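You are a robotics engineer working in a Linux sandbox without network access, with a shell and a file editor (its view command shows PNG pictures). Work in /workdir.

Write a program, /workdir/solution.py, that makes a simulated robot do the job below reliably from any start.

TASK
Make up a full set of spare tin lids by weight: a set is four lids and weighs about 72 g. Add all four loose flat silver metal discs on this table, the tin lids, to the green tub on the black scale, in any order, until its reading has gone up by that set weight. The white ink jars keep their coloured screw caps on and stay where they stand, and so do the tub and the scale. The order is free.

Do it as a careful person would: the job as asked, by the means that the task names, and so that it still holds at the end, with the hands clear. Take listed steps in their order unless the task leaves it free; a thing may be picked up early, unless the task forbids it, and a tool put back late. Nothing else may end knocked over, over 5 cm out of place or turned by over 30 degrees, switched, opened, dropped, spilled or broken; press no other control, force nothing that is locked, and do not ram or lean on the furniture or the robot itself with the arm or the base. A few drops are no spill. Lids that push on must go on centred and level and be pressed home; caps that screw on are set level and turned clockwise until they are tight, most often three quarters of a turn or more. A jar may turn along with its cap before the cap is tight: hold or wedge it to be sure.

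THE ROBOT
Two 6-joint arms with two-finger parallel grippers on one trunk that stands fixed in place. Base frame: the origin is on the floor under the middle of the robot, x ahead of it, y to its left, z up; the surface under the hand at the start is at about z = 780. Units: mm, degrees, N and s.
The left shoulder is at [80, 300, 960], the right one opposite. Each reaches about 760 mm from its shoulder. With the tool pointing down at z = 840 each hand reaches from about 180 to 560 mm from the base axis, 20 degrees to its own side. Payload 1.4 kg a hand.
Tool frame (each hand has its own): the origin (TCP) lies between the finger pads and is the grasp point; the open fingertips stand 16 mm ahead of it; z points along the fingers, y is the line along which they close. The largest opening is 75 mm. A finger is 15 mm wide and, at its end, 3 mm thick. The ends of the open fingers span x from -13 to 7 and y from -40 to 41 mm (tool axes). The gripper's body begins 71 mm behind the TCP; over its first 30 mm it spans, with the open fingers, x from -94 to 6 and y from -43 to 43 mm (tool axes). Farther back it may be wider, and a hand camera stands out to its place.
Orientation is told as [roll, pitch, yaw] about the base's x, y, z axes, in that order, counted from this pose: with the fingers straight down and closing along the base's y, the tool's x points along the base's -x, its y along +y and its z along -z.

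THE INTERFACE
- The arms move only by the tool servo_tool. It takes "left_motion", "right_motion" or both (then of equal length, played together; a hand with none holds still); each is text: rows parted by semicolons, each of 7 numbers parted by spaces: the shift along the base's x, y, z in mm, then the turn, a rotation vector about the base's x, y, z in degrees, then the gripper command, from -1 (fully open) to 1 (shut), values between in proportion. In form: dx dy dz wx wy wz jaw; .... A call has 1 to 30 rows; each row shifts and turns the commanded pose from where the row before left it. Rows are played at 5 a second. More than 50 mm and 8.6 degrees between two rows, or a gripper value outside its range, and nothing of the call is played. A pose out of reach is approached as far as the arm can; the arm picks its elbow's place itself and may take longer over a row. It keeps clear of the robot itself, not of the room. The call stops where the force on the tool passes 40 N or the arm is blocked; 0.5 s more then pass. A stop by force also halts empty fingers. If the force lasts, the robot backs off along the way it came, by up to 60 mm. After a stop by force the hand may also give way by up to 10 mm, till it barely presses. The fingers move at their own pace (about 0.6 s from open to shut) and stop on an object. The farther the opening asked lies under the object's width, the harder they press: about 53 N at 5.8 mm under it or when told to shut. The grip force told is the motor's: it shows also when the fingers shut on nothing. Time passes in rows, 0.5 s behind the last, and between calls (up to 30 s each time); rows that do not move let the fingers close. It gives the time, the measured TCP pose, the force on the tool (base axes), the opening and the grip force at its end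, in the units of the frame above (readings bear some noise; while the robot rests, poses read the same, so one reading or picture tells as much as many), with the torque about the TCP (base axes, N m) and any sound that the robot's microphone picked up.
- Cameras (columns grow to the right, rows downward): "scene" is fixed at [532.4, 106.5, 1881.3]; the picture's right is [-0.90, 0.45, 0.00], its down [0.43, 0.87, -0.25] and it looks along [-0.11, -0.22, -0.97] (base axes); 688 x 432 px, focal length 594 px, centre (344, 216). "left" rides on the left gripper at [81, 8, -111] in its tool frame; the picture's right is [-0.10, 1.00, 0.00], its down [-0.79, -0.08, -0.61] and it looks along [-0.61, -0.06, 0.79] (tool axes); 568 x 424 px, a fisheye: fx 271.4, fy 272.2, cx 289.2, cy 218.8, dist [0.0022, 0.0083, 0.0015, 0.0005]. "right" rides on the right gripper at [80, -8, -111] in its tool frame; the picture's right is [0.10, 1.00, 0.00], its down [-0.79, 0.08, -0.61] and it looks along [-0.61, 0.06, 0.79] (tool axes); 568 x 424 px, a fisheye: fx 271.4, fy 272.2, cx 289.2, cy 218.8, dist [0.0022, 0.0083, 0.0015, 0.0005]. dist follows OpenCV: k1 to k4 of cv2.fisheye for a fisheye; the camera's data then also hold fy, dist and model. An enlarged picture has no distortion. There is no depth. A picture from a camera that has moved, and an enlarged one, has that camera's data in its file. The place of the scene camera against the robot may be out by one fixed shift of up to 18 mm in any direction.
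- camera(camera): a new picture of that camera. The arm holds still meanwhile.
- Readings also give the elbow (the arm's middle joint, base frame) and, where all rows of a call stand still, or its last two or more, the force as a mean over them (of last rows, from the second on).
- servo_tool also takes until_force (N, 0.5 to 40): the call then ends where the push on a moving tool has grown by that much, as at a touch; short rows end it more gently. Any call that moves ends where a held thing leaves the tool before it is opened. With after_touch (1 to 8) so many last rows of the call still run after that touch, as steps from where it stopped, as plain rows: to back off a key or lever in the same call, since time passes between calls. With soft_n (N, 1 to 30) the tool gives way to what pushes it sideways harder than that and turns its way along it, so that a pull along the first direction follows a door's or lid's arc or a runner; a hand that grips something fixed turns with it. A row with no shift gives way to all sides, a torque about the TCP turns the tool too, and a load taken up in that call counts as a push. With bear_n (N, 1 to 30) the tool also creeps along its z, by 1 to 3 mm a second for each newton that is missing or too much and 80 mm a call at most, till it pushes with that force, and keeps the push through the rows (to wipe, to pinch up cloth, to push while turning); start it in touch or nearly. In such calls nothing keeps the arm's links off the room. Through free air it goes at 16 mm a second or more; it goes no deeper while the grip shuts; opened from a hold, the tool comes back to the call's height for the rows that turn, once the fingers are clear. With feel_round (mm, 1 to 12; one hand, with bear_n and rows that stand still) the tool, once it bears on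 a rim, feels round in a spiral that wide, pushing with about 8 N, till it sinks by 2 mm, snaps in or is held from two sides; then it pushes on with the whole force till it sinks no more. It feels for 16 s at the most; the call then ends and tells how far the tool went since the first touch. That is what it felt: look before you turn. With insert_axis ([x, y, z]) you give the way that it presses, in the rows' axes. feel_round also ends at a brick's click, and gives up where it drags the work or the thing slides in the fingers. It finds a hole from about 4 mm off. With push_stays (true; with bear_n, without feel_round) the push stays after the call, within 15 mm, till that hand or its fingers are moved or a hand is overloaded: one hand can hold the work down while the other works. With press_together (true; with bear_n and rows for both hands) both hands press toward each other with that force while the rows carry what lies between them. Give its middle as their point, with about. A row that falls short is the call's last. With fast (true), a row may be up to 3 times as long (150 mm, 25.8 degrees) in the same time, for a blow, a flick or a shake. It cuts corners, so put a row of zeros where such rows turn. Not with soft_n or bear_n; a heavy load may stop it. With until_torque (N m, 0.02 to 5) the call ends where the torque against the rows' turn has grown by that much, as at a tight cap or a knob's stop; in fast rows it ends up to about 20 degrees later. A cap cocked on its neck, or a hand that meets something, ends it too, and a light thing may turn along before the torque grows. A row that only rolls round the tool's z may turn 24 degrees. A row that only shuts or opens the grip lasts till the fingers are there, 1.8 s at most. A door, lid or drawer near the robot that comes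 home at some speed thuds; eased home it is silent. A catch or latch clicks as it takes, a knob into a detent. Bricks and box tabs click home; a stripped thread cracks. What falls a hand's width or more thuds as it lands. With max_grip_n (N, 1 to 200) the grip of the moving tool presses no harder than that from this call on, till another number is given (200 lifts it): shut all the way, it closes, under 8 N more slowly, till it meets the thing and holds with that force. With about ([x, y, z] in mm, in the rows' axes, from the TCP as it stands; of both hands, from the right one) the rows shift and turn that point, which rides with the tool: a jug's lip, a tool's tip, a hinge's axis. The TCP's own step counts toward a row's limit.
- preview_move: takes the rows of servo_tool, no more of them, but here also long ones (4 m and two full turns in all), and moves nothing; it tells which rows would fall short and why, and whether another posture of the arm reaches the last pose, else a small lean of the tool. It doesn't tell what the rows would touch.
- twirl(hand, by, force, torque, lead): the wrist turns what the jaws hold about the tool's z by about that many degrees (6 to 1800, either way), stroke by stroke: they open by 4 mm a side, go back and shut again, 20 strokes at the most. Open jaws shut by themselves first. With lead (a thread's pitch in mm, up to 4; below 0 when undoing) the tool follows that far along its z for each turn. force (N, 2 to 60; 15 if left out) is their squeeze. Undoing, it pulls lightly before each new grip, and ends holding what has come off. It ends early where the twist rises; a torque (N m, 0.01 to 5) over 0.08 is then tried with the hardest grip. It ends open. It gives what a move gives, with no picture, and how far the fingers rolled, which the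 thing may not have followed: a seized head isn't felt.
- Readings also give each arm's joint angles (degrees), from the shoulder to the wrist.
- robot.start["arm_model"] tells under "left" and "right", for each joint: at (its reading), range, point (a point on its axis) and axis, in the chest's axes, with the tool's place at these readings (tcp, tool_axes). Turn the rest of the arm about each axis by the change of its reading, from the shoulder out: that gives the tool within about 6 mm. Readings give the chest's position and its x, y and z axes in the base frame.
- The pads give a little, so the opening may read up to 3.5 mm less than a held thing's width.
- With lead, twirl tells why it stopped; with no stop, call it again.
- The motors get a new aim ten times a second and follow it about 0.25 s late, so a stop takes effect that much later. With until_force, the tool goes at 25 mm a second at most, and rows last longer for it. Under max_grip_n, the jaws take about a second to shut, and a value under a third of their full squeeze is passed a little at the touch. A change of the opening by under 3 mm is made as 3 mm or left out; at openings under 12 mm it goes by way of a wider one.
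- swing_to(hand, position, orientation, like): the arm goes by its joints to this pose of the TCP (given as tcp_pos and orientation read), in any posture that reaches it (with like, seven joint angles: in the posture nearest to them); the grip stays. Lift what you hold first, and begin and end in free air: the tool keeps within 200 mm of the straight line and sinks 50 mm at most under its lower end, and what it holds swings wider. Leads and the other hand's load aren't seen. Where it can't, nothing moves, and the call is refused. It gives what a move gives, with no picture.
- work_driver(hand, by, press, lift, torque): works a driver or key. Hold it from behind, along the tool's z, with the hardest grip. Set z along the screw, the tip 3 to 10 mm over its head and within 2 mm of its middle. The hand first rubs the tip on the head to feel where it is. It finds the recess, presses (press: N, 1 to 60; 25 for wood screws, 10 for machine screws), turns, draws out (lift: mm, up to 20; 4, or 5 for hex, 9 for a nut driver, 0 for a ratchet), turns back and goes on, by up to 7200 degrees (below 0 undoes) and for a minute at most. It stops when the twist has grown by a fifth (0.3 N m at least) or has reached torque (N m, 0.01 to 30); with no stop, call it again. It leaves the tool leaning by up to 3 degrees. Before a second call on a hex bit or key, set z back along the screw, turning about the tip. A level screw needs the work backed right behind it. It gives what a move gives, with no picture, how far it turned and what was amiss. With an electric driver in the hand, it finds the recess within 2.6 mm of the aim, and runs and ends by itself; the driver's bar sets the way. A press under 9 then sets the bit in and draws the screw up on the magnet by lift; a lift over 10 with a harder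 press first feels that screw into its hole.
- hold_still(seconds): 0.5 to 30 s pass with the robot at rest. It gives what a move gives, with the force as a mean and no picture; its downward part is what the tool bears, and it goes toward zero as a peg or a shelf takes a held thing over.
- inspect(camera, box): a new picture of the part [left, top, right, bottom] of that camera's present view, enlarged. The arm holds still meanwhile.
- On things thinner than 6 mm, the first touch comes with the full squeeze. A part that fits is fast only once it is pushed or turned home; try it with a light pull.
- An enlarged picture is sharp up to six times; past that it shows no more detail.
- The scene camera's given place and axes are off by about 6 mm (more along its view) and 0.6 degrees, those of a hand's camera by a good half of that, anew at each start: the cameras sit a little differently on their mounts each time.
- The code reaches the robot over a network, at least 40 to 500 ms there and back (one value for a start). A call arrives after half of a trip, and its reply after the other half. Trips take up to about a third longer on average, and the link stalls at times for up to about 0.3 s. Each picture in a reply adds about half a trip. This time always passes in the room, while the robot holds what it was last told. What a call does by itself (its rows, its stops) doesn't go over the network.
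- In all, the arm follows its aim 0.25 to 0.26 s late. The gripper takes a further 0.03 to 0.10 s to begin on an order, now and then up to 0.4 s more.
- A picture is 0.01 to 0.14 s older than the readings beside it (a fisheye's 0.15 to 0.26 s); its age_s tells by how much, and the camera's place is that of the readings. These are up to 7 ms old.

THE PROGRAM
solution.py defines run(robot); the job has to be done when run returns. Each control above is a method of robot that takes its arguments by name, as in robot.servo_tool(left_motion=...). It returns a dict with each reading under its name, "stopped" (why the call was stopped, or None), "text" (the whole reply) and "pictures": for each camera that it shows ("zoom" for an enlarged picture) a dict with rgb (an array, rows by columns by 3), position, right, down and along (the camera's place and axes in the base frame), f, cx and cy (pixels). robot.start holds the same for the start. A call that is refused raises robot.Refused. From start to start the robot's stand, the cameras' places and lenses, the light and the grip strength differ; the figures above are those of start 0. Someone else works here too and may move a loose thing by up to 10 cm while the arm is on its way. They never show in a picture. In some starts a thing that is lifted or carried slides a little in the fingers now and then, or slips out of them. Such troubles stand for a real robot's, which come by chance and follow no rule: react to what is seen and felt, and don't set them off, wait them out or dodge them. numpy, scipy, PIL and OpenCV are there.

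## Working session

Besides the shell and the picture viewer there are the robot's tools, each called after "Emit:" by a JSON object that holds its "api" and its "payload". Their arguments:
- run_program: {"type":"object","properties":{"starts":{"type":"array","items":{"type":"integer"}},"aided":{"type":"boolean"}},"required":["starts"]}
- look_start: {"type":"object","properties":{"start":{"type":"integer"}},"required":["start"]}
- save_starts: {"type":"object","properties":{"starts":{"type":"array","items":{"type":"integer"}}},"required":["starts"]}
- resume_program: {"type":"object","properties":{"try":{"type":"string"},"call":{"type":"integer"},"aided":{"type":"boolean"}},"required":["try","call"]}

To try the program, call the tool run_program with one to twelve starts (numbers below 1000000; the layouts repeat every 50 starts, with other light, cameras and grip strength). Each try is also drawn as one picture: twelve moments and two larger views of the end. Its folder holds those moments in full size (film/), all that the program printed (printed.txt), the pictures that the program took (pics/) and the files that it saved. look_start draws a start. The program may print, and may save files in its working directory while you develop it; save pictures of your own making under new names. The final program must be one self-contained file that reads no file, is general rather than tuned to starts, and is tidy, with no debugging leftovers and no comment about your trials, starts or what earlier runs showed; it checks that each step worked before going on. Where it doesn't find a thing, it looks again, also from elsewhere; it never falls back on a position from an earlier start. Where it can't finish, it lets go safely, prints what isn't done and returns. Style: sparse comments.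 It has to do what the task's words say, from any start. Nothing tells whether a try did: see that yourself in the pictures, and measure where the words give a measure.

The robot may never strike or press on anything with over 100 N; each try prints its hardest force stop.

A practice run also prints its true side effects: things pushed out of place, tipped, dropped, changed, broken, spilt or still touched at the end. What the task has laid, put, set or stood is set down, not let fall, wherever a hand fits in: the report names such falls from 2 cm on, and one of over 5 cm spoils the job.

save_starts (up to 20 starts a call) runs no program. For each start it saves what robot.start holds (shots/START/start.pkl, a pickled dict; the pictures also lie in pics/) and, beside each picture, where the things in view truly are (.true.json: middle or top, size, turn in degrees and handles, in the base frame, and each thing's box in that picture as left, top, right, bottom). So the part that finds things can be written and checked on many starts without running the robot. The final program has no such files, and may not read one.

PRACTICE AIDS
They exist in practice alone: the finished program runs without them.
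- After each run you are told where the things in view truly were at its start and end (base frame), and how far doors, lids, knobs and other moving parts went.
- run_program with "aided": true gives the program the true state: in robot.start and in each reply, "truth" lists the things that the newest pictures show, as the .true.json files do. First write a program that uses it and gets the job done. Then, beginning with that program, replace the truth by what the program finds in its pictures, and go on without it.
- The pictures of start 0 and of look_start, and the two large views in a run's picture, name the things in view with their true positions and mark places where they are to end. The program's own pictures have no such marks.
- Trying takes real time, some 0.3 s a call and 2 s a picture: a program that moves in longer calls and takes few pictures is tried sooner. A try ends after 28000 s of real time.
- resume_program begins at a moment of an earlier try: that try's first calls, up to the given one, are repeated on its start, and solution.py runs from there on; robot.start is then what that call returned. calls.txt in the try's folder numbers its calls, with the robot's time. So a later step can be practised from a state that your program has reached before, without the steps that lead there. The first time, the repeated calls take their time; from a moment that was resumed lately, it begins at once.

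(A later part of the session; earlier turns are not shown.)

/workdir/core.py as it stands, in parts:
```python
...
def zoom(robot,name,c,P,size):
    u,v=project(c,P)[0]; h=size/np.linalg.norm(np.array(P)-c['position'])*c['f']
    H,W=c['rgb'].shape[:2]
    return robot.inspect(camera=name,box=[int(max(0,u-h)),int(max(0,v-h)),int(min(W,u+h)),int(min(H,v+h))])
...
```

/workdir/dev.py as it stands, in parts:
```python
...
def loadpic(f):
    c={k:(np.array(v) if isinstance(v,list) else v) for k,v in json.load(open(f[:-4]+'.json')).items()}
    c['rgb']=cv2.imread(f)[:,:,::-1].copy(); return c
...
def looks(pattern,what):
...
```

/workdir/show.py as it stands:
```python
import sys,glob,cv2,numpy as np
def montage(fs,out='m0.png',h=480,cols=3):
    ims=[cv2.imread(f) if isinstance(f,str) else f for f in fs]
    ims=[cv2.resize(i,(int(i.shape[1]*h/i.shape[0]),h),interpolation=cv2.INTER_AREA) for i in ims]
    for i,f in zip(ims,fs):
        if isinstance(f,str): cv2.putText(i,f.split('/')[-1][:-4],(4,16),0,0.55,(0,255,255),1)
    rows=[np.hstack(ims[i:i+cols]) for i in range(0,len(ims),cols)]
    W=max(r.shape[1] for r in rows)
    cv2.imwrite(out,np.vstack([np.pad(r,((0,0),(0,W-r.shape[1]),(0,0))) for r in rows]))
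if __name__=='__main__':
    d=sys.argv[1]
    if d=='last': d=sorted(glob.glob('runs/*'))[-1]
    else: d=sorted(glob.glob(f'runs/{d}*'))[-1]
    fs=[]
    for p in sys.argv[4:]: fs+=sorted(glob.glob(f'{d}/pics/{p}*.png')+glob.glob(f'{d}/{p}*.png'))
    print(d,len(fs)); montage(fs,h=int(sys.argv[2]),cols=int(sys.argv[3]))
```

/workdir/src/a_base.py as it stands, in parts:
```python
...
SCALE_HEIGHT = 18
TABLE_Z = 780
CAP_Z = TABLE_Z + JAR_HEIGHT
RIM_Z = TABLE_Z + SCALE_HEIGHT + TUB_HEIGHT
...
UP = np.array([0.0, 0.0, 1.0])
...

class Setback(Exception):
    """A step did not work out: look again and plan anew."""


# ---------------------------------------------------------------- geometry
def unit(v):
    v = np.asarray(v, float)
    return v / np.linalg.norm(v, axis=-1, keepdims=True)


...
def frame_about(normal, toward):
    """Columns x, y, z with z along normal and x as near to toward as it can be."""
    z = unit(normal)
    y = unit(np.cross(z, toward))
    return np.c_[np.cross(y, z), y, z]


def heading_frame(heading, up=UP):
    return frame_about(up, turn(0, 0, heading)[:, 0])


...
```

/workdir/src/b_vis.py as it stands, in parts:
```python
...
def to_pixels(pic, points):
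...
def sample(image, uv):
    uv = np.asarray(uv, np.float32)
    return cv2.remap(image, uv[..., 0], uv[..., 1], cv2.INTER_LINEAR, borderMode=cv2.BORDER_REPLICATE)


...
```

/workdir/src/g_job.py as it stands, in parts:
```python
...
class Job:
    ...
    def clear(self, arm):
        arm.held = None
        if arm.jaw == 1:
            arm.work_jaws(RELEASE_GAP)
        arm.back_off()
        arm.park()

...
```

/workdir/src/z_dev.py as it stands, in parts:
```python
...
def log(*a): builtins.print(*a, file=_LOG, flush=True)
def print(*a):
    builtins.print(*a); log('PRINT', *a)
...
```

Emit:
{"api": "run_program", "payload": {"starts": [10,12,15,16,17,18,19,20,21,22,23,41], "aided": true}}

```text
start 10: the program ran to its end; ended at 275 s after 155 calls; force stops 0; side effects: none; picture: runs/015_start10/film.png
truly, at the start (base frame, mm): tin lid middle [490.0, 100.0, 892.0], turned -90.0 degrees; green tub middle [618.0, -100.0, 853.0], turned -90.0 degrees; tin lid middle [490.0, -300.0, 892.0], turned -90.0 degrees; tin lid middle [640.0, 50.0, 892.0], turned -90.0 degrees; tin lid middle [640.0, -300.0, 892.0], turned -90.0 degrees; lid middle [490.0, -300.0, 878.0], turned -90.0 degrees; blue ink jar middle [490.0, -300.0, 831.0], turned -90.0 degrees; ink scale tare button middle [514.0, -155.0, 799.0], slid to -0.0 (shut 0.0, open 2.0); lid middle [490.0, 100.0, 878.0], turned -90.0 degrees; red ink jar middle [490.0, 100.0, 831.0], turned -90.0 degrees; lid middle [640.0, -300.0, 878.0], turned -90.0 degrees; green ink jar middle [640.0, -300.0, 831.0], turned -90.0 degrees; red ink pot middle [665.0, 285.0, 828.0], turned -10.0 degrees; ink scale middle [600.0, -100.0, 789.0], turned -90.0 degrees; black rag middle [684.0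, 400.0, 789.0], its own corners [[615.0, 348.0, 780.0], [750.0, 342.0, 780.0], [756.0, 466.0, 780.0], [602.0, 464.0, 784.0]], 74% lying open; lid middle [640.0, 50.0, 878.0], turned -90.0 degrees
truly, at the end (base frame, mm): tin lid middle [615.0, -95.0, 818.0], turned -123.0 degrees; green tub middle [614.0, -96.0, 853.0], turned -91.0 degrees; tin lid middle [611.0, -91.0, 807.0], turned -95.0 degrees; tin lid middle [621.0, -97.0, 840.0], turned -74.0 degrees; tin lid middle [621.0, -92.0, 829.0], turned -98.0 degrees; lid middle [490.0, -300.0, 878.0], turned -90.0 degrees; blue ink jar middle [490.0, -300.0, 831.0], turned -90.0 degrees
truly, parts that move: ink scale tare button slides from 0 (shut) to 2 (open) mm: -0 at the start, -0 to -0 on the way, -0 at the end

start 12: the program ran to its end; ended at 223 s after 145 calls; force stops 0; side effects: none; picture: runs/015_start12/film.png
truly, at the start (base frame, mm): tin lid middle [440.0, 200.0, 892.0], turned -90.0 degrees; green tub middle [568.0, 0.0, 853.0], turned -90.0 degrees; tin lid middle [440.0, -200.0, 892.0], turned -90.0 degrees; tin lid middle [590.0, 150.0, 892.0], turned -90.0 degrees; tin lid middle [590.0, -200.0, 892.0], turned -90.0 degrees; lid middle [440.0, 200.0, 878.0], turned -90.0 degrees; lid middle [440.0, -200.0, 878.0], turned -90.0 degrees; red ink jar middle [440.0, 200.0, 831.0], turned -90.0 degrees; blue ink jar middle [440.0, -200.0, 831.0], turned -90.0 degrees; lid middle [590.0, -200.0, 878.0], turned -90.0 degrees; green ink jar middle [590.0, -200.0, 831.0], turned -90.0 degrees; red ink pot middle [615.0, 385.0, 828.0], turned -10.0 degrees; lid middle [590.0, 150.0, 878.0], turned -90.0 degrees; yellow ink jar middle [590.0, 150.0, 831.0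], turned -90.0 degrees; ink scale tare button middle [464.0, -55.0, 799.0], slid to -0.0 (shut 0.0, open 2.0); black rag middle [634.0, 500.0, 789.0], its own corners [[565.0, 448.0, 780.0], [700.0, 442.0, 780.0], [706.0, 566.0, 780.0], [552.0, 564.0, 784.0]], 74% lying open
truly, at the end (base frame, mm): green tub middle [568.0, 0.0, 853.0], turned -90.0 degrees; tin lid middle [574.0, -3.0, 818.0], turned -80.0 degrees; tin lid middle [571.0, -2.0, 840.0], turned -76.0 degrees; tin lid middle [568.0, 8.0, 829.0], turned -91.0 degrees; lid middle [440.0, -200.0, 878.0], turned -90.0 degrees; lid middle [440.0, 200.0, 878.0], turned -90.0 degrees; black rag middle [634.0, 500.0, 789.0], its own corners [[565.0, 448.0, 780.0], [700.0, 442.0, 780.0], [706.0, 566.0, 780.0], [552.0, 564.0, 784.0]], 74% lying open; red ink pot middle [615.0, 385.0, 828.0], turned -10.0 degrees
truly, parts that move: ink scale tare button slides from 0 (shut) to 2 (open) mm: -0 at the start, -0 to -0 on the way, -0 at the end

start 15: the program ran to its end; ended at 239 s after 150 calls; force stops 0; side effects: none; picture: runs/015_start15/film.png
truly, at the start (base frame, mm): tin lid middle [490.0, 100.0, 892.0], turned -90.0 degrees; green tub middle [618.0, -100.0, 853.0], turned -90.0 degrees; tin lid middle [490.0, -300.0, 892.0], turned -90.0 degrees; tin lid middle [640.0, 50.0, 892.0], turned -90.0 degrees; tin lid middle [640.0, -300.0, 892.0], turned -90.0 degrees; lid middle [490.0, -300.0, 878.0], turned -90.0 degrees; blue ink jar middle [490.0, -300.0, 831.0], turned -90.0 degrees; ink scale tare button middle [514.0, -155.0, 799.0], slid to -0.0 (shut 0.0, open 2.0); lid middle [490.0, 100.0, 878.0], turned -90.0 degrees; red ink jar middle [490.0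, 100.0, 831.0], turned -90.0 degrees; lid middle [640.0, -300.0, 878.0], turned -90.0 degrees; green ink jar middle [640.0, -300.0, 831.0], turned -90.0 degrees; red ink pot middle [665.0, 285.0, 828.0], turned -10.0 degrees; ink scale middle [600.0, -100.0, 789.0], turned -90.0 degrees; black rag middle [684.0, 400.0, 789.0], its own corners [[615.0, 348.0, 780.0], [750.0, 342.0, 780.0], [756.0, 466.0, 780.0], [602.0, 464.0, 784.0]], 74% lying open; lid middle [640.0, 50.0, 878.0], turned -90.0 degrees
truly, at the end (base frame, mm): green tub middle [616.0, -99.0, 853.0], turned -90.0 degrees; tin lid middle [616.0, -92.0, 818.0], turned -49.0 degrees; tin lid middle [607.0, -100.0, 840.0], turned -68.0 degrees; tin lid middle [614.0, -96.0, 829.0], turned -105.0 degrees; lid middle [490.0, -300.0, 878.0], turned -90.0 degrees; blue ink jar middle [490.0, -300.0, 831.0], turned -90.0 degrees
truly, parts that move: ink scale tare button slides from 0 (shut) to 2 (open) mm: -0 at the start, -0 to -0 on the way, -0 at the end

start 16: the program ran to its end; ended at 226 s after 144 calls; force stops 0; side effects: none; picture: runs/015_start16/film.png
truly, at the start (base frame, mm): tin lid middle [440.0, 100.0, 892.0], turned -90.0 degrees; green tub middle [568.0, -100.0, 853.0], turned -90.0 degrees; tin lid middle [440.0, -300.0, 892.0], turned -90.0 degrees; tin lid middle [590.0, 50.0, 892.0], turned -90.0 degrees; tin lid middle [590.0, -300.0, 892.0], turned -90.0 degrees; lid middle [440.0, -300.0, 878.0], turned -90.0 degrees; blue ink jar middle [440.0, -300.0, 831.0], turned -90.0 degrees; lid middle [440.0, 100.0, 878.0], turned -90.0 degrees; red ink jar middle [440.0, 100.0, 831.0], turned -90.0 degrees; red ink pot middle [615.0, 285.0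, 828.0], turned -10.0 degrees; ink scale tare button middle [464.0, -155.0, 799.0], slid to -0.0 (shut 0.0, open 2.0); black rag middle [634.0, 400.0, 789.0], its own corners [[565.0, 348.0, 780.0], [700.0, 342.0, 780.0], [706.0, 466.0, 780.0], [552.0, 464.0, 784.0]], 74% lying open; lid middle [590.0, -300.0, 878.0], turned -90.0 degrees; green ink jar middle [590.0, -300.0, 831.0], turned -90.0 degrees; lid middle [590.0, 50.0, 878.0], turned -90.0 degrees; yellow ink jar middle [590.0, 50.0, 831.0], turned -90.0 degrees
truly, at the end (base frame, mm): green tub middle [568.0, -100.0, 853.0], turned -90.0 degrees; tin lid middle [573.0, -101.0, 840.0], turned -80.0 degrees; tin lid middle [568.0, -101.0, 829.0], turned -100.0 degrees; lid middle [440.0, -300.0, 878.0], turned -90.0 degrees; blue ink jar middle [440.0, -300.0, 831.0], turned -90.0 degrees; lid middle [590.0, -300.0, 878.0], turned -90.0 degrees
truly, parts that move: ink scale tare button slides from 0 (shut) to 2 (open) mm: -0 at the start, -0 to -0 on the way, -0 at the end

start 17: the program ran to its end; ended at 223 s after 148 calls; force stops 0; side effects: none; picture: runs/015_start17/film.png
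truly, at the start (base frame, mm): tin lid middle [440.0, 200.0, 892.0], turned -90.0 degrees; green tub middle [568.0, 0.0, 853.0], turned -90.0 degrees; tin lid middle [440.0, -200.0, 892.0], turned -90.0 degrees; tin lid middle [590.0, 150.0, 892.0], turned -90.0 degrees; tin lid middle [590.0, -200.0, 892.0], turned -90.0 degrees; lid middle [440.0, 200.0, 878.0], turned -90.0 degrees; lid middle [440.0, -200.0, 878.0], turned -90.0 degrees; blue ink jar middle [440.0, -200.0, 831.0], turned -90.0 degrees; red ink jar middle [440.0, 200.0, 831.0], turned -90.0 degrees; lid middle [590.0, -200.0, 878.0], turned -90.0 degrees; green ink jar middle [590.0, -200.0, 831.0], turned -90.0 degrees; red ink pot middle [615.0, 385.0, 828.0], turned -10.0 degrees; lid middle [590.0, 150.0, 878.0], turned -90.0 degrees; yellow ink jar middle [590.0, 150.0, 831.0], turned -90.0 degrees; ink scale tare button middle [464.0, -55.0, 799.0], slid to -0.0 (shut 0.0, open 2.0); black rag middle [634.0, 500.0, 789.0], its own corners [[565.0, 448.0, 780.0], [700.0, 442.0, 780.0], [706.0, 566.0, 780.0], [552.0, 564.0, 784.0]], 74% lying open
truly, at the end (base frame, mm): tin lid middle [573.0, 5.0, 818.0], turned -123.0 degrees; green tub middle [568.0, 0.0, 853.0], turned -90.0 degrees; tin lid middle [571.0, 7.0, 840.0], turned -69.0 degrees; tin lid middle [574.0, 3.0, 829.0], turned -91.0 degrees; lid middle [440.0, -200.0, 878.0], turned -90.0 degrees; lid middle [440.0, 200.0, 878.0], turned -90.0 degrees
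truly, parts that move: ink scale tare button slides from 0 (shut) to 2 (open) mm: -0 at the start, -0 to -0 on the way, -0 at the end

start 18: the program ran to its end; ended at 263 s after 142 calls; force stops 0; side effects: none; picture: runs/015_start18/film.png
truly, at the start (base frame, mm): tin lid middle [490.0, 150.0, 892.0], turned -90.0 degrees; green tub middle [618.0, -50.0, 853.0], turned -90.0 degrees; tin lid middle [490.0, -250.0, 892.0], turned -90.0 degrees; tin lid middle [640.0, 100.0, 892.0], turned -90.0 degrees; tin lid middle [640.0, -250.0, 892.0], turned -90.0 degrees; lid middle [490.0, -250.0, 878.0], turned -90.0 degrees; blue ink jar middle [490.0, -250.0, 831.0], turned -90.0 degrees; lid middle [490.0, 150.0, 878.0], turned -90.0 degrees; red ink jar middle [490.0, 150.0, 831.0], turned -90.0 degrees; ink scale tare button middle [514.0, -105.0, 799.0], slid to -0.0 (shut 0.0, open 2.0); lid middle [640.0, -250.0, 878.0], turned -90.0 degrees; green ink jar middle [640.0, -250.0, 831.0], turned -90.0 degrees; red ink pot middle [665.0, 335.0, 828.0], turned -10.0 degrees; lid middle [640.0, 100.0, 878.0], turned -90.0 degrees; yellow ink jar middle [640.0, 100.0, 831.0], turned -90.0 degrees; ink scale middle [600.0, -50.0, 789.0], turned -90.0 degrees
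truly, at the end (base frame, mm): tin lid middle [624.0, -47.0, 818.0], turned -126.0 degrees; green tub middle [618.0, -50.0, 853.0], turned -90.0 degrees; tin lid middle [622.0, -53.0, 807.0], turned -54.0 degrees; tin lid middle [621.0, -49.0, 840.0], turned -70.0 degrees; tin lid middle [622.0, -55.0, 829.0], turned -99.0 degrees; lid middle [490.0, -250.0, 878.0], turned -90.0 degrees; blue ink jar middle [490.0, -250.0, 831.0], turned -90.0 degrees
truly, parts that move: ink scale tare button slides from 0 (shut) to 2 (open) mm: -0 at the start, -0 to -0 on the way, -0 at the end

start 19: the program ran to its end; ended at 234 s after 156 calls; force stops 0; side effects: none; picture: runs/015_start19/film.png
truly, at the start (base frame, mm): tin lid middle [440.0, 150.0, 892.0], turned -90.0 degrees; green tub middle [568.0, -50.0, 853.0], turned -90.0 degrees; tin lid middle [440.0, -250.0, 892.0], turned -90.0 degrees; tin lid middle [590.0, 100.0, 892.0], turned -90.0 degrees; tin lid middle [590.0, -250.0, 892.0], turned -90.0 degrees; lid middle [440.0, -250.0, 878.0], turned -90.0 degrees; lid middle [440.0, 150.0, 878.0], turned -90.0 degrees; blue ink jar middle [440.0, -250.0, 831.0], turned -90.0 degrees; red ink jar middle [440.0, 150.0, 831.0], turned -90.0 degrees; red ink pot middle [615.0, 335.0, 828.0], turned -10.0 degrees; ink scale tare button middle [464.0, -105.0, 799.0], slid to -0.0 (shut 0.0, open 2.0); lid middle [590.0, 100.0, 878.0], turned -90.0 degrees; yellow ink jar middle [590.0, 100.0, 831.0], turned -90.0 degrees; lid middle [590.0, -250.0, 878.0], turned -90.0 degrees; green ink jar middle [590.0, -250.0, 831.0], turned -90.0 degrees; black rag middle [634.0, 450.0, 789.0], its own corners [[565.0, 398.0, 780.0],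 [700.0, 392.0, 780.0], [706.0, 516.0, 780.0], [552.0, 514.0, 784.0]], 74% lying open
truly, at the end (base frame, mm): green tub middle [569.0, -50.0, 853.0], turned -90.0 degrees; tin lid middle [563.0, -52.0, 840.0], turned -68.0 degrees; tin lid middle [575.0, -49.0, 829.0], turned -102.0 degrees; lid middle [440.0, -250.0, 878.0], turned -90.0 degrees; blue ink jar middle [440.0, -250.0, 831.0], turned -90.0 degrees
truly, parts that move: ink scale tare button slides from 0 (shut) to 2 (open) mm: -0 at the start, -0 to -0 on the way, -0 at the end

start 20: the program ran to its end; ended at 217 s after 146 calls; force stops 0; side effects: none; picture: runs/015_start20/film.png
truly, at the start (base frame, mm): tin lid middle [490.0, 100.0, 892.0], turned -90.0 degrees; green tub middle [618.0, -100.0, 853.0], turned -90.0 degrees; tin lid middle [490.0, -300.0, 892.0], turned -90.0 degrees; tin lid middle [640.0, 50.0, 892.0], turned -90.0 degrees; tin lid middle [640.0, -300.0, 892.0], turned -90.0 degrees; lid middle [490.0, -300.0, 878.0], turned -90.0 degrees; blue ink jar middle [490.0, -300.0, 831.0], turned -90.0 degrees; ink scale tare button middle [514.0, -155.0, 799.0], slid to -0.0 (shut 0.0, open 2.0); lid middle [490.0, 100.0, 878.0], turned -90.0 degrees; red ink jar middle [490.0, 100.0, 831.0], turned -90.0 degrees; lid middle [640.0, -300.0, 878.0], turned -90.0 degrees; green ink jar middle [640.0, -300.0, 831.0], turned -90.0 degrees; red ink pot middle [665.0, 285.0, 828.0], turned -10.0 degrees; ink scale middle [600.0, -100.0, 789.0], turned -90.0 degrees; black rag middle [684.0, 400.0, 789.0], its own corners [[615.0, 348.0, 780.0], [750.0, 342.0, 780.0], [756.0, 466.0, 780.0], [602.0, 464.0, 784.0]], 74% lying open; lid middle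 [640.0, 50.0, 878.0], turned -90.0 degrees
truly, at the end (base frame, mm): green tub middle [618.0, -100.0, 853.0], turned -90.0 degrees; tin lid middle [623.0, -101.0, 818.0], turned -47.0 degrees; tin lid middle [617.0, -102.0, 840.0], turned -66.0 degrees; tin lid middle [615.0, -98.0, 829.0], turned -102.0 degrees; lid middle [490.0, -300.0, 878.0], turned -90.0 degrees; blue ink jar middle [490.0, -300.0, 831.0], turned -90.0 degrees
truly, parts that move: ink scale tare button slides from 0 (shut) to 2 (open) mm: -0 at the start, -0 to -0 on the way, -0 at the end

start 21: the program ran to its end; ended at 281 s after 174 calls; force stops 0; side effects: none; picture: runs/015_start21/film.png
truly, at the start (base frame, mm): tin lid middle [440.0, 100.0, 892.0], turned -90.0 degrees; green tub middle [568.0, -100.0, 853.0], turned -90.0 degrees; tin lid middle [440.0, -300.0, 892.0], turned -90.0 degrees; tin lid middle [590.0, 50.0, 892.0], turned -90.0 degrees; tin lid middle [590.0, -300.0, 892.0], turned -90.0 degrees; lid middle [440.0, -300.0, 878.0], turned -90.0 degrees; blue ink jar middle [440.0, -300.0, 831.0], turned -90.0 degrees; lid middle [440.0, 100.0, 878.0], turned -90.0 degrees; red ink jar middle [440.0, 100.0, 831.0], turned -90.0 degrees; red ink pot middle [615.0, 285.0, 828.0], turned -10.0 degrees; ink scale tare button middle [464.0, -155.0, 799.0], slid to -0.0 (shut 0.0, open 2.0); black rag middle [634.0, 400.0, 789.0], its own corners [[565.0, 348.0, 780.0], [700.0, 342.0, 780.0], [706.0, 466.0, 780.0], [552.0, 464.0, 784.0]], 74% lying open; lid middle [590.0, -300.0, 878.0], turned -90.0 degrees; green ink jar middle [590.0, -300.0, 831.0], turned -90.0 degrees; lid middle [590.0, 50.0, 878.0], turned -90.0 degrees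; yellow ink jar middle [590.0, 50.0, 831.0], turned -90.0 degrees
truly, at the end (base frame, mm): green tub middle [568.0, -100.0, 853.0], turned -90.0 degrees; tin lid middle [574.0, -102.0, 829.0], turned -86.0 degrees; tin lid middle [564.0, -98.0, 840.0], turned -104.0 degrees; lid middle [440.0, -300.0, 878.0], turned -90.0 degrees; blue ink jar middle [440.0, -300.0, 831.0], turned -90.0 degrees; long squeegee middle [631.0, 743.0, 811.0], turned -92.0 degrees; lid middle [590.0, -300.0, 878.0], turned -90.0 degrees
truly, parts that move: ink scale tare button slides from 0 (shut) to 2 (open) mm: -0 at the start, -0 to -0 on the way, -0 at the end
the fingers missed the lid
the fingers missed the lid

start 22: the program ran to its end; ended at 225 s after 149 calls; force stops 0; side effects: none; picture: runs/015_start22/film.png
truly, at the start (base frame, mm): tin lid middle [440.0, 200.0, 892.0], turned -90.0 degrees; green tub middle [568.0, 0.0, 853.0], turned -90.0 degrees; tin lid middle [440.0, -200.0, 892.0], turned -90.0 degrees; tin lid middle [590.0, 150.0, 892.0], turned -90.0 degrees; tin lid middle [590.0, -200.0, 892.0], turned -90.0 degrees; lid middle [440.0, 200.0, 878.0], turned -90.0 degrees; lid middle [440.0, -200.0, 878.0], turned -90.0 degrees; red ink jar middle [440.0, 200.0, 831.0], turned -90.0 degrees; blue ink jar middle [440.0, -200.0, 831.0], turned -90.0 degrees; lid middle [590.0, -200.0, 878.0], turned -90.0 degrees; green ink jar middle [590.0, -200.0, 831.0], turned -90.0 degrees; red ink pot middle [615.0, 385.0, 828.0], turned -10.0 degrees; lid middle [590.0, 150.0, 878.0], turned -90.0 degrees; yellow ink jar middle [590.0, 150.0, 831.0], turned -90.0 degrees; ink scale tare button middle [464.0, -55.0,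 799.0], slid to -0.0 (shut 0.0, open 2.0); black rag middle [634.0, 500.0, 789.0], its own corners [[565.0, 448.0, 780.0], [700.0, 442.0, 780.0], [706.0, 566.0, 780.0], [552.0, 564.0, 784.0]], 74% lying open
truly, at the end (base frame, mm): tin lid middle [571.0, 5.0, 818.0], turned -77.0 degrees; green tub middle [566.0, 1.0, 853.0], turned -90.0 degrees; tin lid middle [572.0, 1.0, 807.0], turned -79.0 degrees; tin lid middle [571.0, -5.0, 840.0], turned -134.0 degrees; tin lid middle [572.0, 2.0, 829.0], turned -91.0 degrees; lid middle [440.0, 200.0, 878.0], turned -90.0 degrees; red ink pot middle [615.0, 385.0, 828.0], turned -10.0 degrees; black rag middle [634.0, 500.0, 789.0], its own corners [[565.0, 448.0, 780.0], [700.0, 442.0, 780.0], [706.0, 566.0, 780.0], [552.0, 564.0, 784.0]], 74% lying open; lid middle [440.0, -200.0, 878.0], turned -90.0 degrees
truly, parts that move: ink scale tare button slides from 0 (shut) to 2 (open) mm: -0 at the start, -0 to -0 on the way, -0 at the end

start 23: the program ran to its end; ended at 230 s after 155 calls; force stops 0; side effects: none; picture: runs/015_start23/film.png
truly, at the start (base frame, mm): tin lid middle [490.0, 150.0, 892.0], turned -90.0 degrees; green tub middle [618.0, -50.0, 853.0], turned -90.0 degrees; tin lid middle [490.0, -250.0, 892.0], turned -90.0 degrees; tin lid middle [640.0, 100.0, 892.0], turned -90.0 degrees; tin lid middle [640.0, -250.0, 892.0], turned -90.0 degrees; lid middle [490.0, -250.0, 878.0], turned -90.0 degrees; blue ink jar middle [490.0, -250.0, 831.0], turned -90.0 degrees; lid middle [490.0, 150.0, 878.0], turned -90.0 degrees; red ink jar middle [490.0, 150.0, 831.0], turned -90.0 degrees; ink scale tare button middle [514.0, -105.0, 799.0], slid to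 -0.0 (shut 0.0, open 2.0); lid middle [640.0, -250.0, 878.0], turned -90.0 degrees; green ink jar middle [640.0, -250.0, 831.0], turned -90.0 degrees; red ink pot middle [665.0, 335.0, 828.0], turned -10.0 degrees; lid middle [640.0, 100.0, 878.0], turned -90.0 degrees; yellow ink jar middle [640.0, 100.0, 831.0], turned -90.0 degrees; ink scale middle [600.0, -50.0, 789.0], turned -90.0 degrees
truly, at the end (base frame, mm): tin lid middle [620.0, -49.0, 818.0], turned -126.0 degrees; green tub middle [618.0, -50.0, 853.0], turned -90.0 degrees; tin lid middle [623.0, -49.0, 807.0], turned -93.0 degrees; tin lid middle [617.0, -53.0, 840.0], turned -132.0 degrees; tin lid middle [621.0, -49.0, 829.0], turned -102.0 degrees; lid middle [490.0, -250.0, 878.0], turned -90.0 degrees
truly, parts that move: ink scale tare button slides from 0 (shut) to 2 (open) mm: -0 at the start, -0 to -0 on the way, -0 at the end

start 41: the program ran to its end; ended at 241 s after 145 calls; force stops 0; side effects: none; picture: runs/015_start41/film.png
truly, at the start (base frame, mm): tin lid middle [390.0, 100.0, 892.0], turned -90.0 degrees; green tub middle [518.0, -100.0, 853.0], turned -90.0 degrees; tin lid middle [390.0, -300.0, 892.0], turned -90.0 degrees; tin lid middle [540.0, 50.0, 892.0], turned -90.0 degrees; tin lid middle [540.0, -300.0, 892.0], turned -90.0 degrees; lid middle [390.0, -300.0, 878.0], turned -90.0 degrees; blue ink jar middle [390.0, -300.0, 831.0], turned -90.0 degrees; red ink pot middle [565.0, 285.0, 828.0], turned -10.0 degrees; ink scale tare button middle [414.0, -155.0, 799.0], slid to -0.0 (shut 0.0, open 2.0); lid middle [390.0, 100.0, 878.0], turned -90.0 degrees; red ink jar middle [390.0, 100.0, 831.0], turned -90.0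 degrees; black rag middle [584.0, 400.0, 789.0], its own corners [[515.0, 348.0, 780.0], [650.0, 342.0, 780.0], [656.0, 466.0, 780.0], [502.0, 464.0, 784.0]], 74% lying open; lid middle [540.0, -300.0, 878.0], turned -90.0 degrees; green ink jar middle [540.0, -300.0, 831.0], turned -90.0 degrees; green ink pot middle [675.0, 300.0, 828.0], turned -50.0 degrees; lid middle [540.0, 50.0, 878.0], turned -90.0 degrees
truly, at the end (base frame, mm): tin lid middle [516.0, -94.0, 807.0], turned -130.0 degrees; green tub middle [518.0, -100.0, 853.0], turned -90.0 degrees; tin lid middle [519.0, -103.0, 829.0], turned -81.0 degrees; tin lid middle [520.0, -98.0, 818.0], turned -87.0 degrees; tin lid middle [521.0, -102.0, 840.0], turned -95.0 degrees; lid middle [390.0, -300.0, 878.0], turned -90.0 degrees; blue ink jar middle [390.0, -300.0, 831.0], turned -90.0 degrees; lid middle [540.0, -300.0, 878.0], turned -90.0 degrees; green ink jar middle [540.0, -300.0, 831.0], turned -90.0 degrees
truly, parts that move: ink scale tare button slides from 0 (shut) to 2 (open) mm: -0 at the start, -0 to -0 on the way, -0 at the end
```

```bash
cd /workdir && cat > summ.py <<'EOF'
import sys,glob,re,numpy as np
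np.set_printoptions(precision=1,suppress=True,linewidth=200)
for d in sorted(glob.glob('runs/'+sys.argv[1]+'*')):
    L=open(d+'/log.txt').read().split('\n')
    sup=lambda w:[float(re.search(r'\(([\d.]+)',l).group(1)) for l in L if w+' ->' in l and 'None' not in l] or [0]
    drops=[];last=None;k=0
    for l in L:
        m=re.search(r'T tin lid \(([^)]*)\) (\d+)',l)
        if m and int(m.group(2))>30: last=(eval(m.group(1))[2],int(m.group(2)))
        if 'let go' in l and last:
            a=np.radians(last[1]); drops.append(round(last[0]-50*np.sin(a)-5.5*np.cos(a)-801.5-11*k)); k+=1
    g=[float(x) for l in L for x in re.findall(r' gap ([\d.]+)',l)]
    print(d[5:],'lid',min(sup('fit_lid')),'tub',min(sup('fit_tub')),'fing',sup('fit_fingers'),'foot',*drops,[l[6:] for l in L if l.startswith('PRINT')],'TRACEBACK' if any('Traceback' in l for l in L) else '')
EOF
python3 summ.py 015; grep -B12 "PRINT" runs/015_start21/log.txt | cut -c1-140; grep fit_fingers runs/015_start{12,21,19}/log.txt | cut -d: -f2
```

```text
015_start10 lid 0.4 tub 0.73 fing [0.81, 0.73, 0.91, 0.77, 0.74, 0.93, 0.91, 0.78, 0.88, 0.77] foot 1 6 10 1 [] 
015_start12 lid 0.49 tub 0.74 fing [0.83, 0.82, 0.9, 0.76, 0.79, 0.88, 0.77, 0.72, 0.68, 0.66] foot 4 7 6 9 [] 
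015_start15 lid 0.49 tub 0.75 fing [0.76, 0.68, 0.88, 0.76, 0.7, 0.91, 0.91, 0.86, 0.77, 0.76] foot 6 6 7 3 [] 
015_start16 lid 0.5 tub 0.71 fing [0.78, 0.67, 0.88, 0.7, 0.71, 0.9, 0.89, 0.75, 0.76, 0.68] foot 5 7 8 7 [] 
015_start17 lid 0.43 tub 0.71 fing [0.8, 0.71, 0.93, 0.81, 0.76, 0.84, 0.86, 0.78, 0.63, 0.61] foot 1 3 5 8 [] 
015_start18 lid 0.56 tub 0.73 fing [0.79, 0.68, 0.86, 0.79, 0.73, 0.91, 0.77, 0.75, 0.76, 0.75] foot 2 5 5 8 [] 
015_start19 lid 0.55 tub 0.75 fing [0.83, 0.82, 0.93, 0.7, 0.76, 0.91, 0.87, 0.78, 0.8, 0.68] foot 2 1 8 6 [] 
015_start20 lid 0.58 tub 0.77 fing [0.76, 0.78, 0.92, 0.8, 0.73, 0.89, 0.76, 0.83, 0.68, 0.6] foot 3 6 7 1 [] 
015_start21 lid 0.57 tub 0.75 fing [0.82, 0.76, 0.88, 0.74, 0.74, 0.81, 0.81, 0.76, 0.61, 0.69] foot 3 2 5 5 ['the fingers missed the lid', 'the fingers missed the lid'] 
015_start22 lid 0.53 tub 0.73 fing [0.76, 0.73, 0.91, 0.84, 0.72, 0.93, 0.86, 0.86, 0.66, 0.65] foot 4 1 7 9 [] 
015_start23 lid 0.6 tub 0.74 fing [0.8, 0.73, 0.88, 0.71, 0.69, 0.86, 0.82, 0.84, 0.74, 0.77] foot 0 5 6 6 [] 
015_start41 lid 0.51 tub 0.7 fing [0.77, 0.7, 0.85, 0.77, 0.72, 0.81, 0.77, 0.8, 0.73, 0.74] foot 7 9 6 6 [] 
  [55] t99.2 right [ 366.4 -262.2  914.4] gap 28.1 F [-0.2  0.7  2.4] q [ 37.  -1. 153. -18. 144. -51.] 
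  [56] camera right pic 23
    fit_lid -> (0.79, [ 439.8 -299.6  884.7], n[ 2.2 -1.9])
  [57] t101.0 right [ 382.5 -269.5  894.7] gap 28.1 F [-1.   2.4  3.1] q [ 33.   6. 154. -28. 141. -55.] 
    settled [ 0.4  1.5 -0. ] [-0.2 -0.2  0.1]
  [58] camera right pic 24
    fit_lid -> (0.64, [ 440.9 -301.3  884.6], n[ 2.2 -2. ])
  [59] t102.9 right [ 395.2 -281.8  885.4] gap 28.1 F [-2.   0.2  1.9] q [ 29.  10. 154. -34. 138. -58.] 
  [60] t104.0 right [ 397.6 -280.   886.2] gap 28.1 F [-2.4 -0.8  0.6] q [ 29.  10. 153. -34. 138. -58.] 
    settled [-0.4 -0.3 -0.8] [-0.   0.  -0.2]
  [61] t106.3 right [ 400.2 -279.6  889.2] gap 14.0 F [-0.2  0.9  0.1] q [ 29.  10. 152. -34. 138. -59.] 
        T tin lid (441.0, -300.0, 893.0) 2
PRINT the fingers missed the lid
--
  [70] t124.0 right [ 366.8 -262.4  914.7] gap 28.1 F [-0.4  0.7  2.9] q [ 37.  -1. 153. -19. 144. -51.] 
  [71] camera right pic 28
    fit_lid -> (0.79, [ 440.5 -298.9  885. ], n[ 2.2 -1.9])
  [72] t125.7 right [ 382.2 -269.7  894.5] gap 28.1 F [-0.7  0.2  1. ] q [ 33.   6. 154. -28. 141. -55.] 
    settled [-0.7  0.6 -0.4] [-0.3 -0.1 -0.2]
  [73] camera right pic 29
    fit_lid -> (0.61, [ 441.8 -301.8  884.6], n[ 2.2 -2. ])
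  [74] t127.7 right [ 396.  -281.5  883.7] gap 28.1 F [-1.9  0.3  1.2] q [ 29.  10. 153. -34. 138. -59.] 
  [75] t128.7 right [ 399.2 -279.5  886. ] gap 28.1 F [-1.5 -0.2 -1.2] q [ 29.  10. 152. -34. 138. -59.] 
    settled [ 0.2  0.7 -1. ] [-0.1  0.4  0. ]
  [76] t130.8 right [ 402.4 -279.1  890.2] gap 14.0 F [-0.9  0.5 -1. ] q [ 29.  10. 152. -34. 138. -59.] 
        T tin lid (443.0, -300.0, 893.0) 2
PRINT the fingers missed the lid
    fit_fingers -> (0.83, [-0.9  0.5 -2.7])
    fit_fingers -> (0.82, [-0.9  0.2 -2.7])
    fit_fingers -> (0.90, [-0.4 -1.  -2.9])
    fit_fingers -> (0.76, [-1.9  0.8 -3. ])
    fit_fingers -> (0.79, [-1.4  0.7 -2.3])
    fit_fingers -> (0.88, [-0.6  1.9 -2.4])
    fit_fingers -> (0.77, [-0.6  1.8 -2.1])
    fit_fingers -> (0.72, [-1.8  0.7 -2.7])
    fit_fingers -> (0.68, [-0.6  3.  -2.6])
    fit_fingers -> (0.66, [-0.9  1.4 -1.6])
    fit_fingers -> (0.82, [-2.1  0.2 -1.6])
    fit_fingers -> (0.76, [-2.1 -0.  -0.9])
    fit_fingers -> (0.88, [-2.7 -0.8 -1.3])
    fit_fingers -> (0.74, [-2.6  1.4 -1.8])
    fit_fingers -> (0.74, [-2.7  0.  -0.4])
    fit_fingers -> (0.81, [-3.2 -1.9  1.4])
    fit_fingers -> (0.81, [-3.7 -1.9  1.9])
    fit_fingers -> (0.76, [-4.4 -2.8  1.8])
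    fit_fingers -> (0.61, [-3.6 -0.5  1.4])
    fit_fingers -> (0.69, [-4.4 -2.   3.1])
    fit_fingers -> (0.83, [-0.1 -1.3 -5. ])
    fit_fingers -> (0.82, [-0.4 -0.6 -4.8])
    fit_fingers -> (0.93, [-1.1 -1.3 -5. ])
    fit_fingers -> (0.70, [-0.5  0.5 -4.8])
    fit_fingers -> (0.76, [-0.7 -0.5 -4.4])
    fit_fingers -> (0.91, [ 4.2 -0.6 -2.4])
    fit_fingers -> (0.87, [ 3.5 -0.1 -1.9])
    fit_fingers -> (0.78, [ 4.2 -1.4 -2.3])
    fit_fingers -> (0.80, [ 4.4  0.5 -2.2])
    fit_fingers -> (0.68, [ 3.3 -0.2 -1.5])
```

```bash
cd /workdir && python3 - <<'EOF'
import os; os.chdir('/workdir')
from dev import *
fs=[]
for i,d in enumerate(sorted(glob.glob('runs/01[45]*'))):
    z=sorted(glob.glob(d+'/pics/*zoom.png')); fs.append(z[min(i%5,len(z)-1)])
montage(fs[:21],h=220,cols=7)
print(cv2.imread(fs[0]).shape)
EOF
```

```text
(432, 688, 3)
```

View /workdir/m0.png

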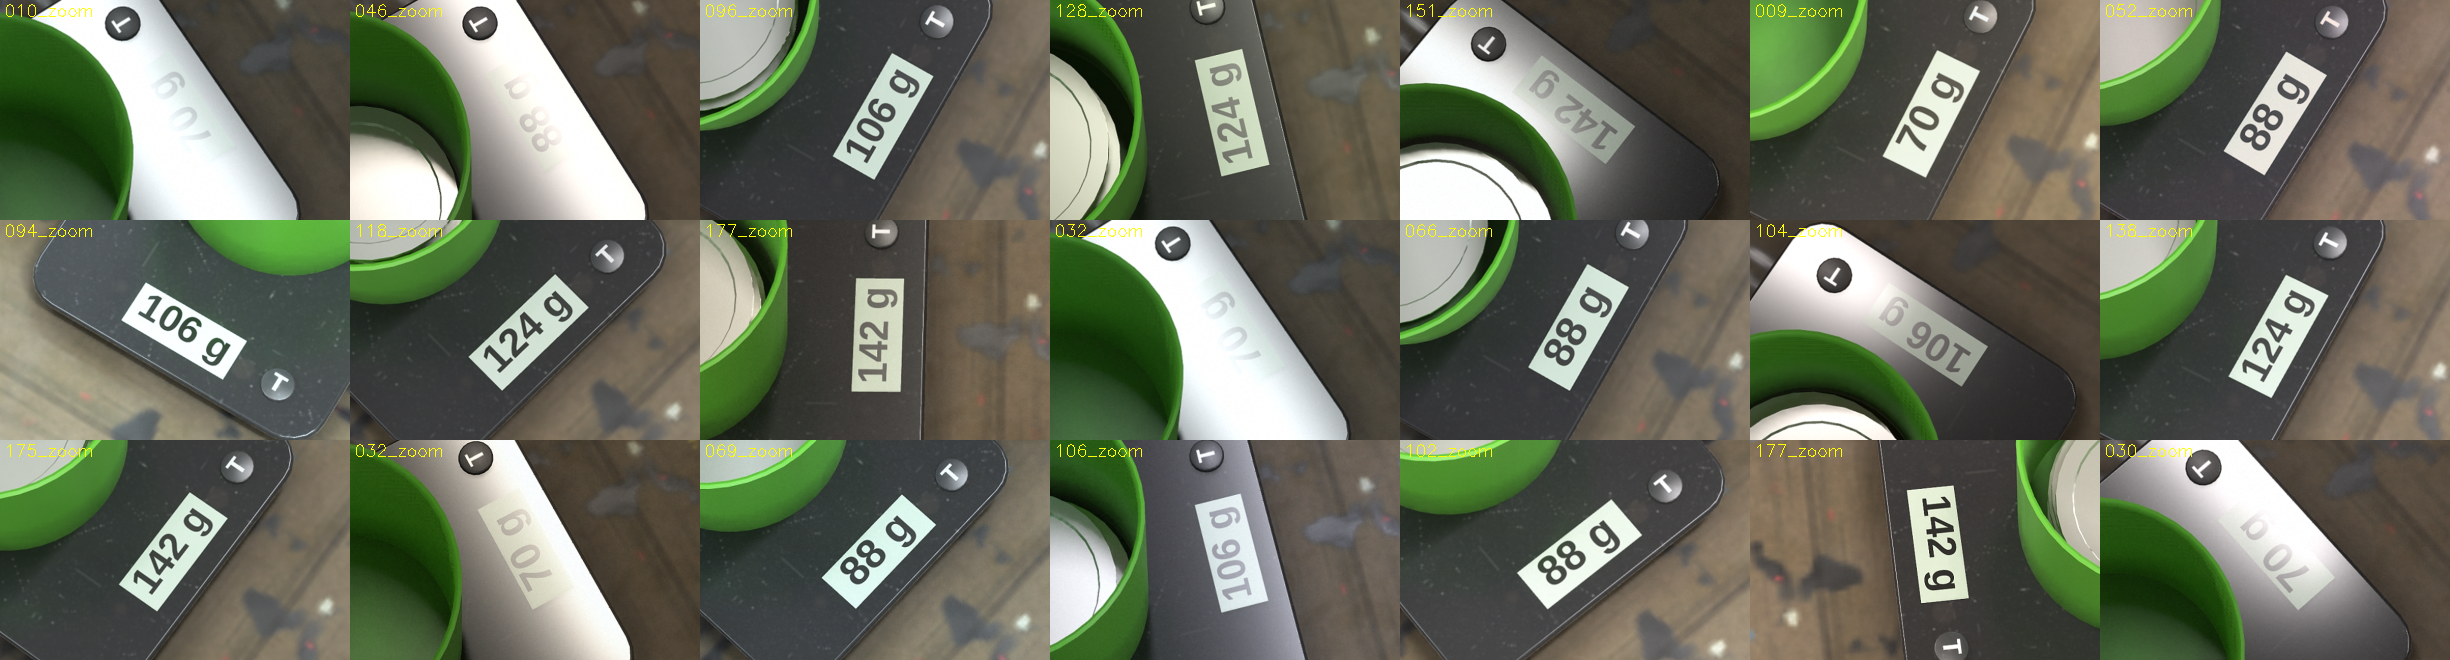

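```bash
cd /workdir && cat > src/d_scale.py <<'EOF'


# ---------------------------------------------------------------- the scale's display

def flat_grey(pic, centre, axes, half, scale):
    """A plane drawn with the x of its axes upward, and where each of its pixels lies."""
    rows, columns = np.mgrid[:int(2 * half[0] * scale), :int(2 * half[1] * scale)] / scale
    places = centre + (half[0] - rows)[..., None] * axes[:, 0] + (half[1] - columns)[..., None] * axes[:, 1]
    return sample(pic['rgb'].astype(np.float32), to_pixels(pic, places)).mean(2), places


def find_display(pic, foot, normal, reach=190):
    """Middle and axes of the pale window near the tub's foot; its figures stand upright toward the tub."""
    grey, places = flat_grey(pic, foot, heading_frame(0, normal), (reach, reach), 1)
    filled = cv2.morphologyEx(grey, cv2.MORPH_CLOSE, cv2.getStructuringElement(cv2.MORPH_ELLIPSE, (7, 7)))
    found = []
    for level in np.geomspace(40, 245, 16):
        for outline in cv2.findContours(np.uint8(filled > level), cv2.RETR_LIST, cv2.CHAIN_APPROX_SIMPLE)[0]:
            box = cv2.minAreaRect(outline)
            misfit = np.abs(np.sort(box[1]) / DISPLAY_SIZE - 1).max()
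            if misfit < 0.22 and cv2.contourArea(outline) > 0.8 * np.prod(box[1]):
                corners = sample(places.astype(np.float32), cv2.boxPoints(box)[None])[0].astype(float)
                along = max(corners[1] - corners[0], corners[2] - corners[1], key=np.linalg.norm)
                across = np.cross(normal, along)
                middle = corners.mean(0)
                found.append((misfit, middle, across if across @ (foot - middle) > 0 else -across))
    if not found:
        return None
    _, middle, upright = min(found, key=lambda f: f[0])
    return middle, frame_about(normal, upright)


def glyph_pattern(mask):
    x, y, width, height = cv2.boundingRect(np.uint8(mask))
    pattern = cv2.resize(np.float32(mask[y:y + height, x:x + width]), (12, 18), interpolation=cv2.INTER_AREA)
    pattern = cv2.GaussianBlur(pattern, (0, 0), 0.8).ravel()
    return unit(pattern - pattern.mean())


def digit_patterns():
    patterns = []
    for strokes in DIGIT_STROKES:
        sheet = np.zeros((130, 110), np.uint8)
        for stroke in strokes.split(','):
            points = [[25 + 10 * int(p[0]), 20 + 10 * int(p[1])] for p in stroke.split()]
            cv2.polylines(sheet, [np.array(points)], False, 1, 18)
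        patterns.append(glyph_pattern(sheet))
    return np.array(patterns)


def read_display(pic, middle, axes):
    """The grams shown, or None where the figures are not clear."""
    grey, _ = flat_grey(pic, middle, axes, 0.46 * DISPLAY_SIZE, 5)
    grey = cv2.GaussianBlur(grey, (0, 0), 1.2)
    ink = cv2.morphologyEx(grey, cv2.MORPH_BLACKHAT, np.ones((25, 25)))
    if np.percentile(ink, 92) < 12:
        return None
    _, labels, boxes, _ = cv2.connectedComponentsWithStats(np.uint8(ink > 0.55 * np.percentile(ink, 92)))
    glyphs = [k for k in np.argsort(boxes[:, 0]) if k and boxes[k, 3] > 0.45 * len(grey)]
    if len(glyphs) < 2:
        return None
    *figures, gram = glyphs
    hangs_lower = boxes[gram, 1] > boxes[figures, 1].max() + 0.15 * boxes[gram, 3]
    set_apart = boxes[gram, 0] - boxes[figures[-1], 0] - boxes[figures[-1], 2] > 0.3 * boxes[gram, 3]
    centred = abs(boxes[figures[0], 0] + boxes[gram, 0] + boxes[gram, 2] - grey.shape[1]) < 0.12 * grey.shape[1]
    likeness = np.array([glyph_pattern(labels == k) for k in figures]) @ digit_patterns().T
    if not (hangs_lower and set_apart and centred) or likeness.max(1).min() < 0.65:
        return None
    global LIKE; LIKE=np.sort(likeness,1)[:,-2:]
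    return int(''.join(map(str, likeness.argmax(1))))
EOF
python3 - <<'EOF'
p='/workdir/src/a_base.py'; s=open(p).read()
s=s.replace("TABLE_Z = 780\n","""DISPLAY_SIZE = np.array([24, 62])
TABLE_Z = 780
""")
s=s.replace("\n\n\nclass Setback","""

# The digits 0 to 9 as pen strokes on a grid, each point given as column and row.
DIGIT_STROKES = ('20 40 51 63 66 58 49 29 18 06 03 11 20', '02 30 39, 09 69', '02 11 20 40 51 62 63 54 17 08 09 69',
                 '02 11 20 40 61 62 53 44 24, 44 65 68 49 29 18 07', '59 50 40 06 07 77', '60 10 04 23 43 65 67 58 49 29 07',
                 '61 40 20 11 03 06 18 29 49 58 67 65 54 24 05', '00 60 61 44 36 29',
                 '24 03 01 20 40 61 63 44 24 05 08 29 49 68 65 44', '08 29 49 58 66 63 51 40 20 11 02 04 15 45 64')


class Setback""")
open(p,'w').write(s)
EOF
cat > t12.py <<'EOF'
from dev import *
from collections import Counter
C=Counter(); M=[]; bad=[]
for d in sorted(glob.glob('runs/01[345]*')):
    if d.endswith('014_start10'): continue
    z=sorted(glob.glob(d+'/pics/*zoom.png')); sc=sorted(glob.glob(d+'/pics/*scene.png'))[1:]; out=[]
    tub=looks(d[5:],'find_tub')
    for f,g,t in zip(z,sc,tub):
        foot=np.array(t[1][:3])-[0,0,109]
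        a=find_display(loadpic(g),foot,UP)
        pic=loadpic(f); b=find_display(pic,foot,UP)
        v=read_display(pic,*b) if b else '-'
        out.append((v,'' if a else 'x'))
        if isinstance(v,int): M+=list(LIKE)
    hand=[find_display(loadpic(f),np.array(v[1:4])-109*unit(np.r_[np.radians(v[4:6]),1]),unit(np.r_[np.radians(v[4:6]),1])) is not None for f,v in looks(d[5:],'fit_tub')]
    print(d[5:],*[f'{a}{b}' for a,b in out],'hand',*map(int,hand))
M=np.array(M); print(M[:,1].min(),(M[:,1]-M[:,0]).min())
EOF
python3 t12.py
```

```text
Traceback (most recent call last):
  File "/workdir/t12.py", line 14, in <module>
    if isinstance(v,int): M+=list(LIKE)
                                  ^^^^
NameError: name 'LIKE' is not defined
```

```bash
cd /workdir && sed -i 's/list(LIKE)/list(dev.LIKE)/; 1i import dev' t12.py && python3 t12.py
```

```text
013_start0 70 88 106 124 142 hand 1 0 1 0 1 1 1 1
014_start11 -x -x -x -x -x hand 1 1 1 1 1 1 1 1
014_start12 70 88 106 124 142 142 142 hand 1 1 0 1 0 1 1 1
014_start13 70 88 106 124 142 hand 1 1 1 1 1 1 1 1
014_start14 -x -x -x -x -x hand 1 1 1 1 1 1 1 1
014_start30 70 88 106 124 142 hand 1 1 1 0 1 1 1 1
014_start35 70 88 106 124 142 hand 1 1 0 1 0 1 1 1
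014_start7 70 88 106 124 142 hand 1 1 0 1 1 1 1 1
014_start8 70 88 106 124 142 hand 1 1 1 1 1 1 1 1
014_start9 70 88 106 124 142 hand 1 1 0 1 1 1 1 1
015_start10 -x -x -x -x -x hand 1 1 1 1 1 1 1 1
015_start12 70 88 106 124 142 hand 1 1 0 1 1 1 1 1
015_start15 -x -x -x -x -x hand 1 0 1 1 1 1 1 1
015_start16 70 88 106 124 142 hand 1 1 1 1 1 1 1 1
015_start17 70 88 106 124 142 hand 0 1 1 1 1 1 1 1
015_start18 -x -x -x -x -x hand 1 1 1 1 1 1 1 1
015_start19 70 88 106 124 142 hand 1 1 1 1 1 1 1 1
015_start20 70 88 106 124 142 hand 1 1 1 1 1 1 1 1
015_start21 70 88 88 88 106 124 142 hand 1 1 1 1 1 1 1 1
015_start22 70 88 106 124 142 hand 0 1 0 1 1 1 0 0
015_start23 -x -x -x -x -x hand 1 1 1 1 1 1 0 0
015_start41 70 88 106 124 142 hand 1 1 0 1 0 1 1 1
0.8137121208884425 0.062386709061657
```

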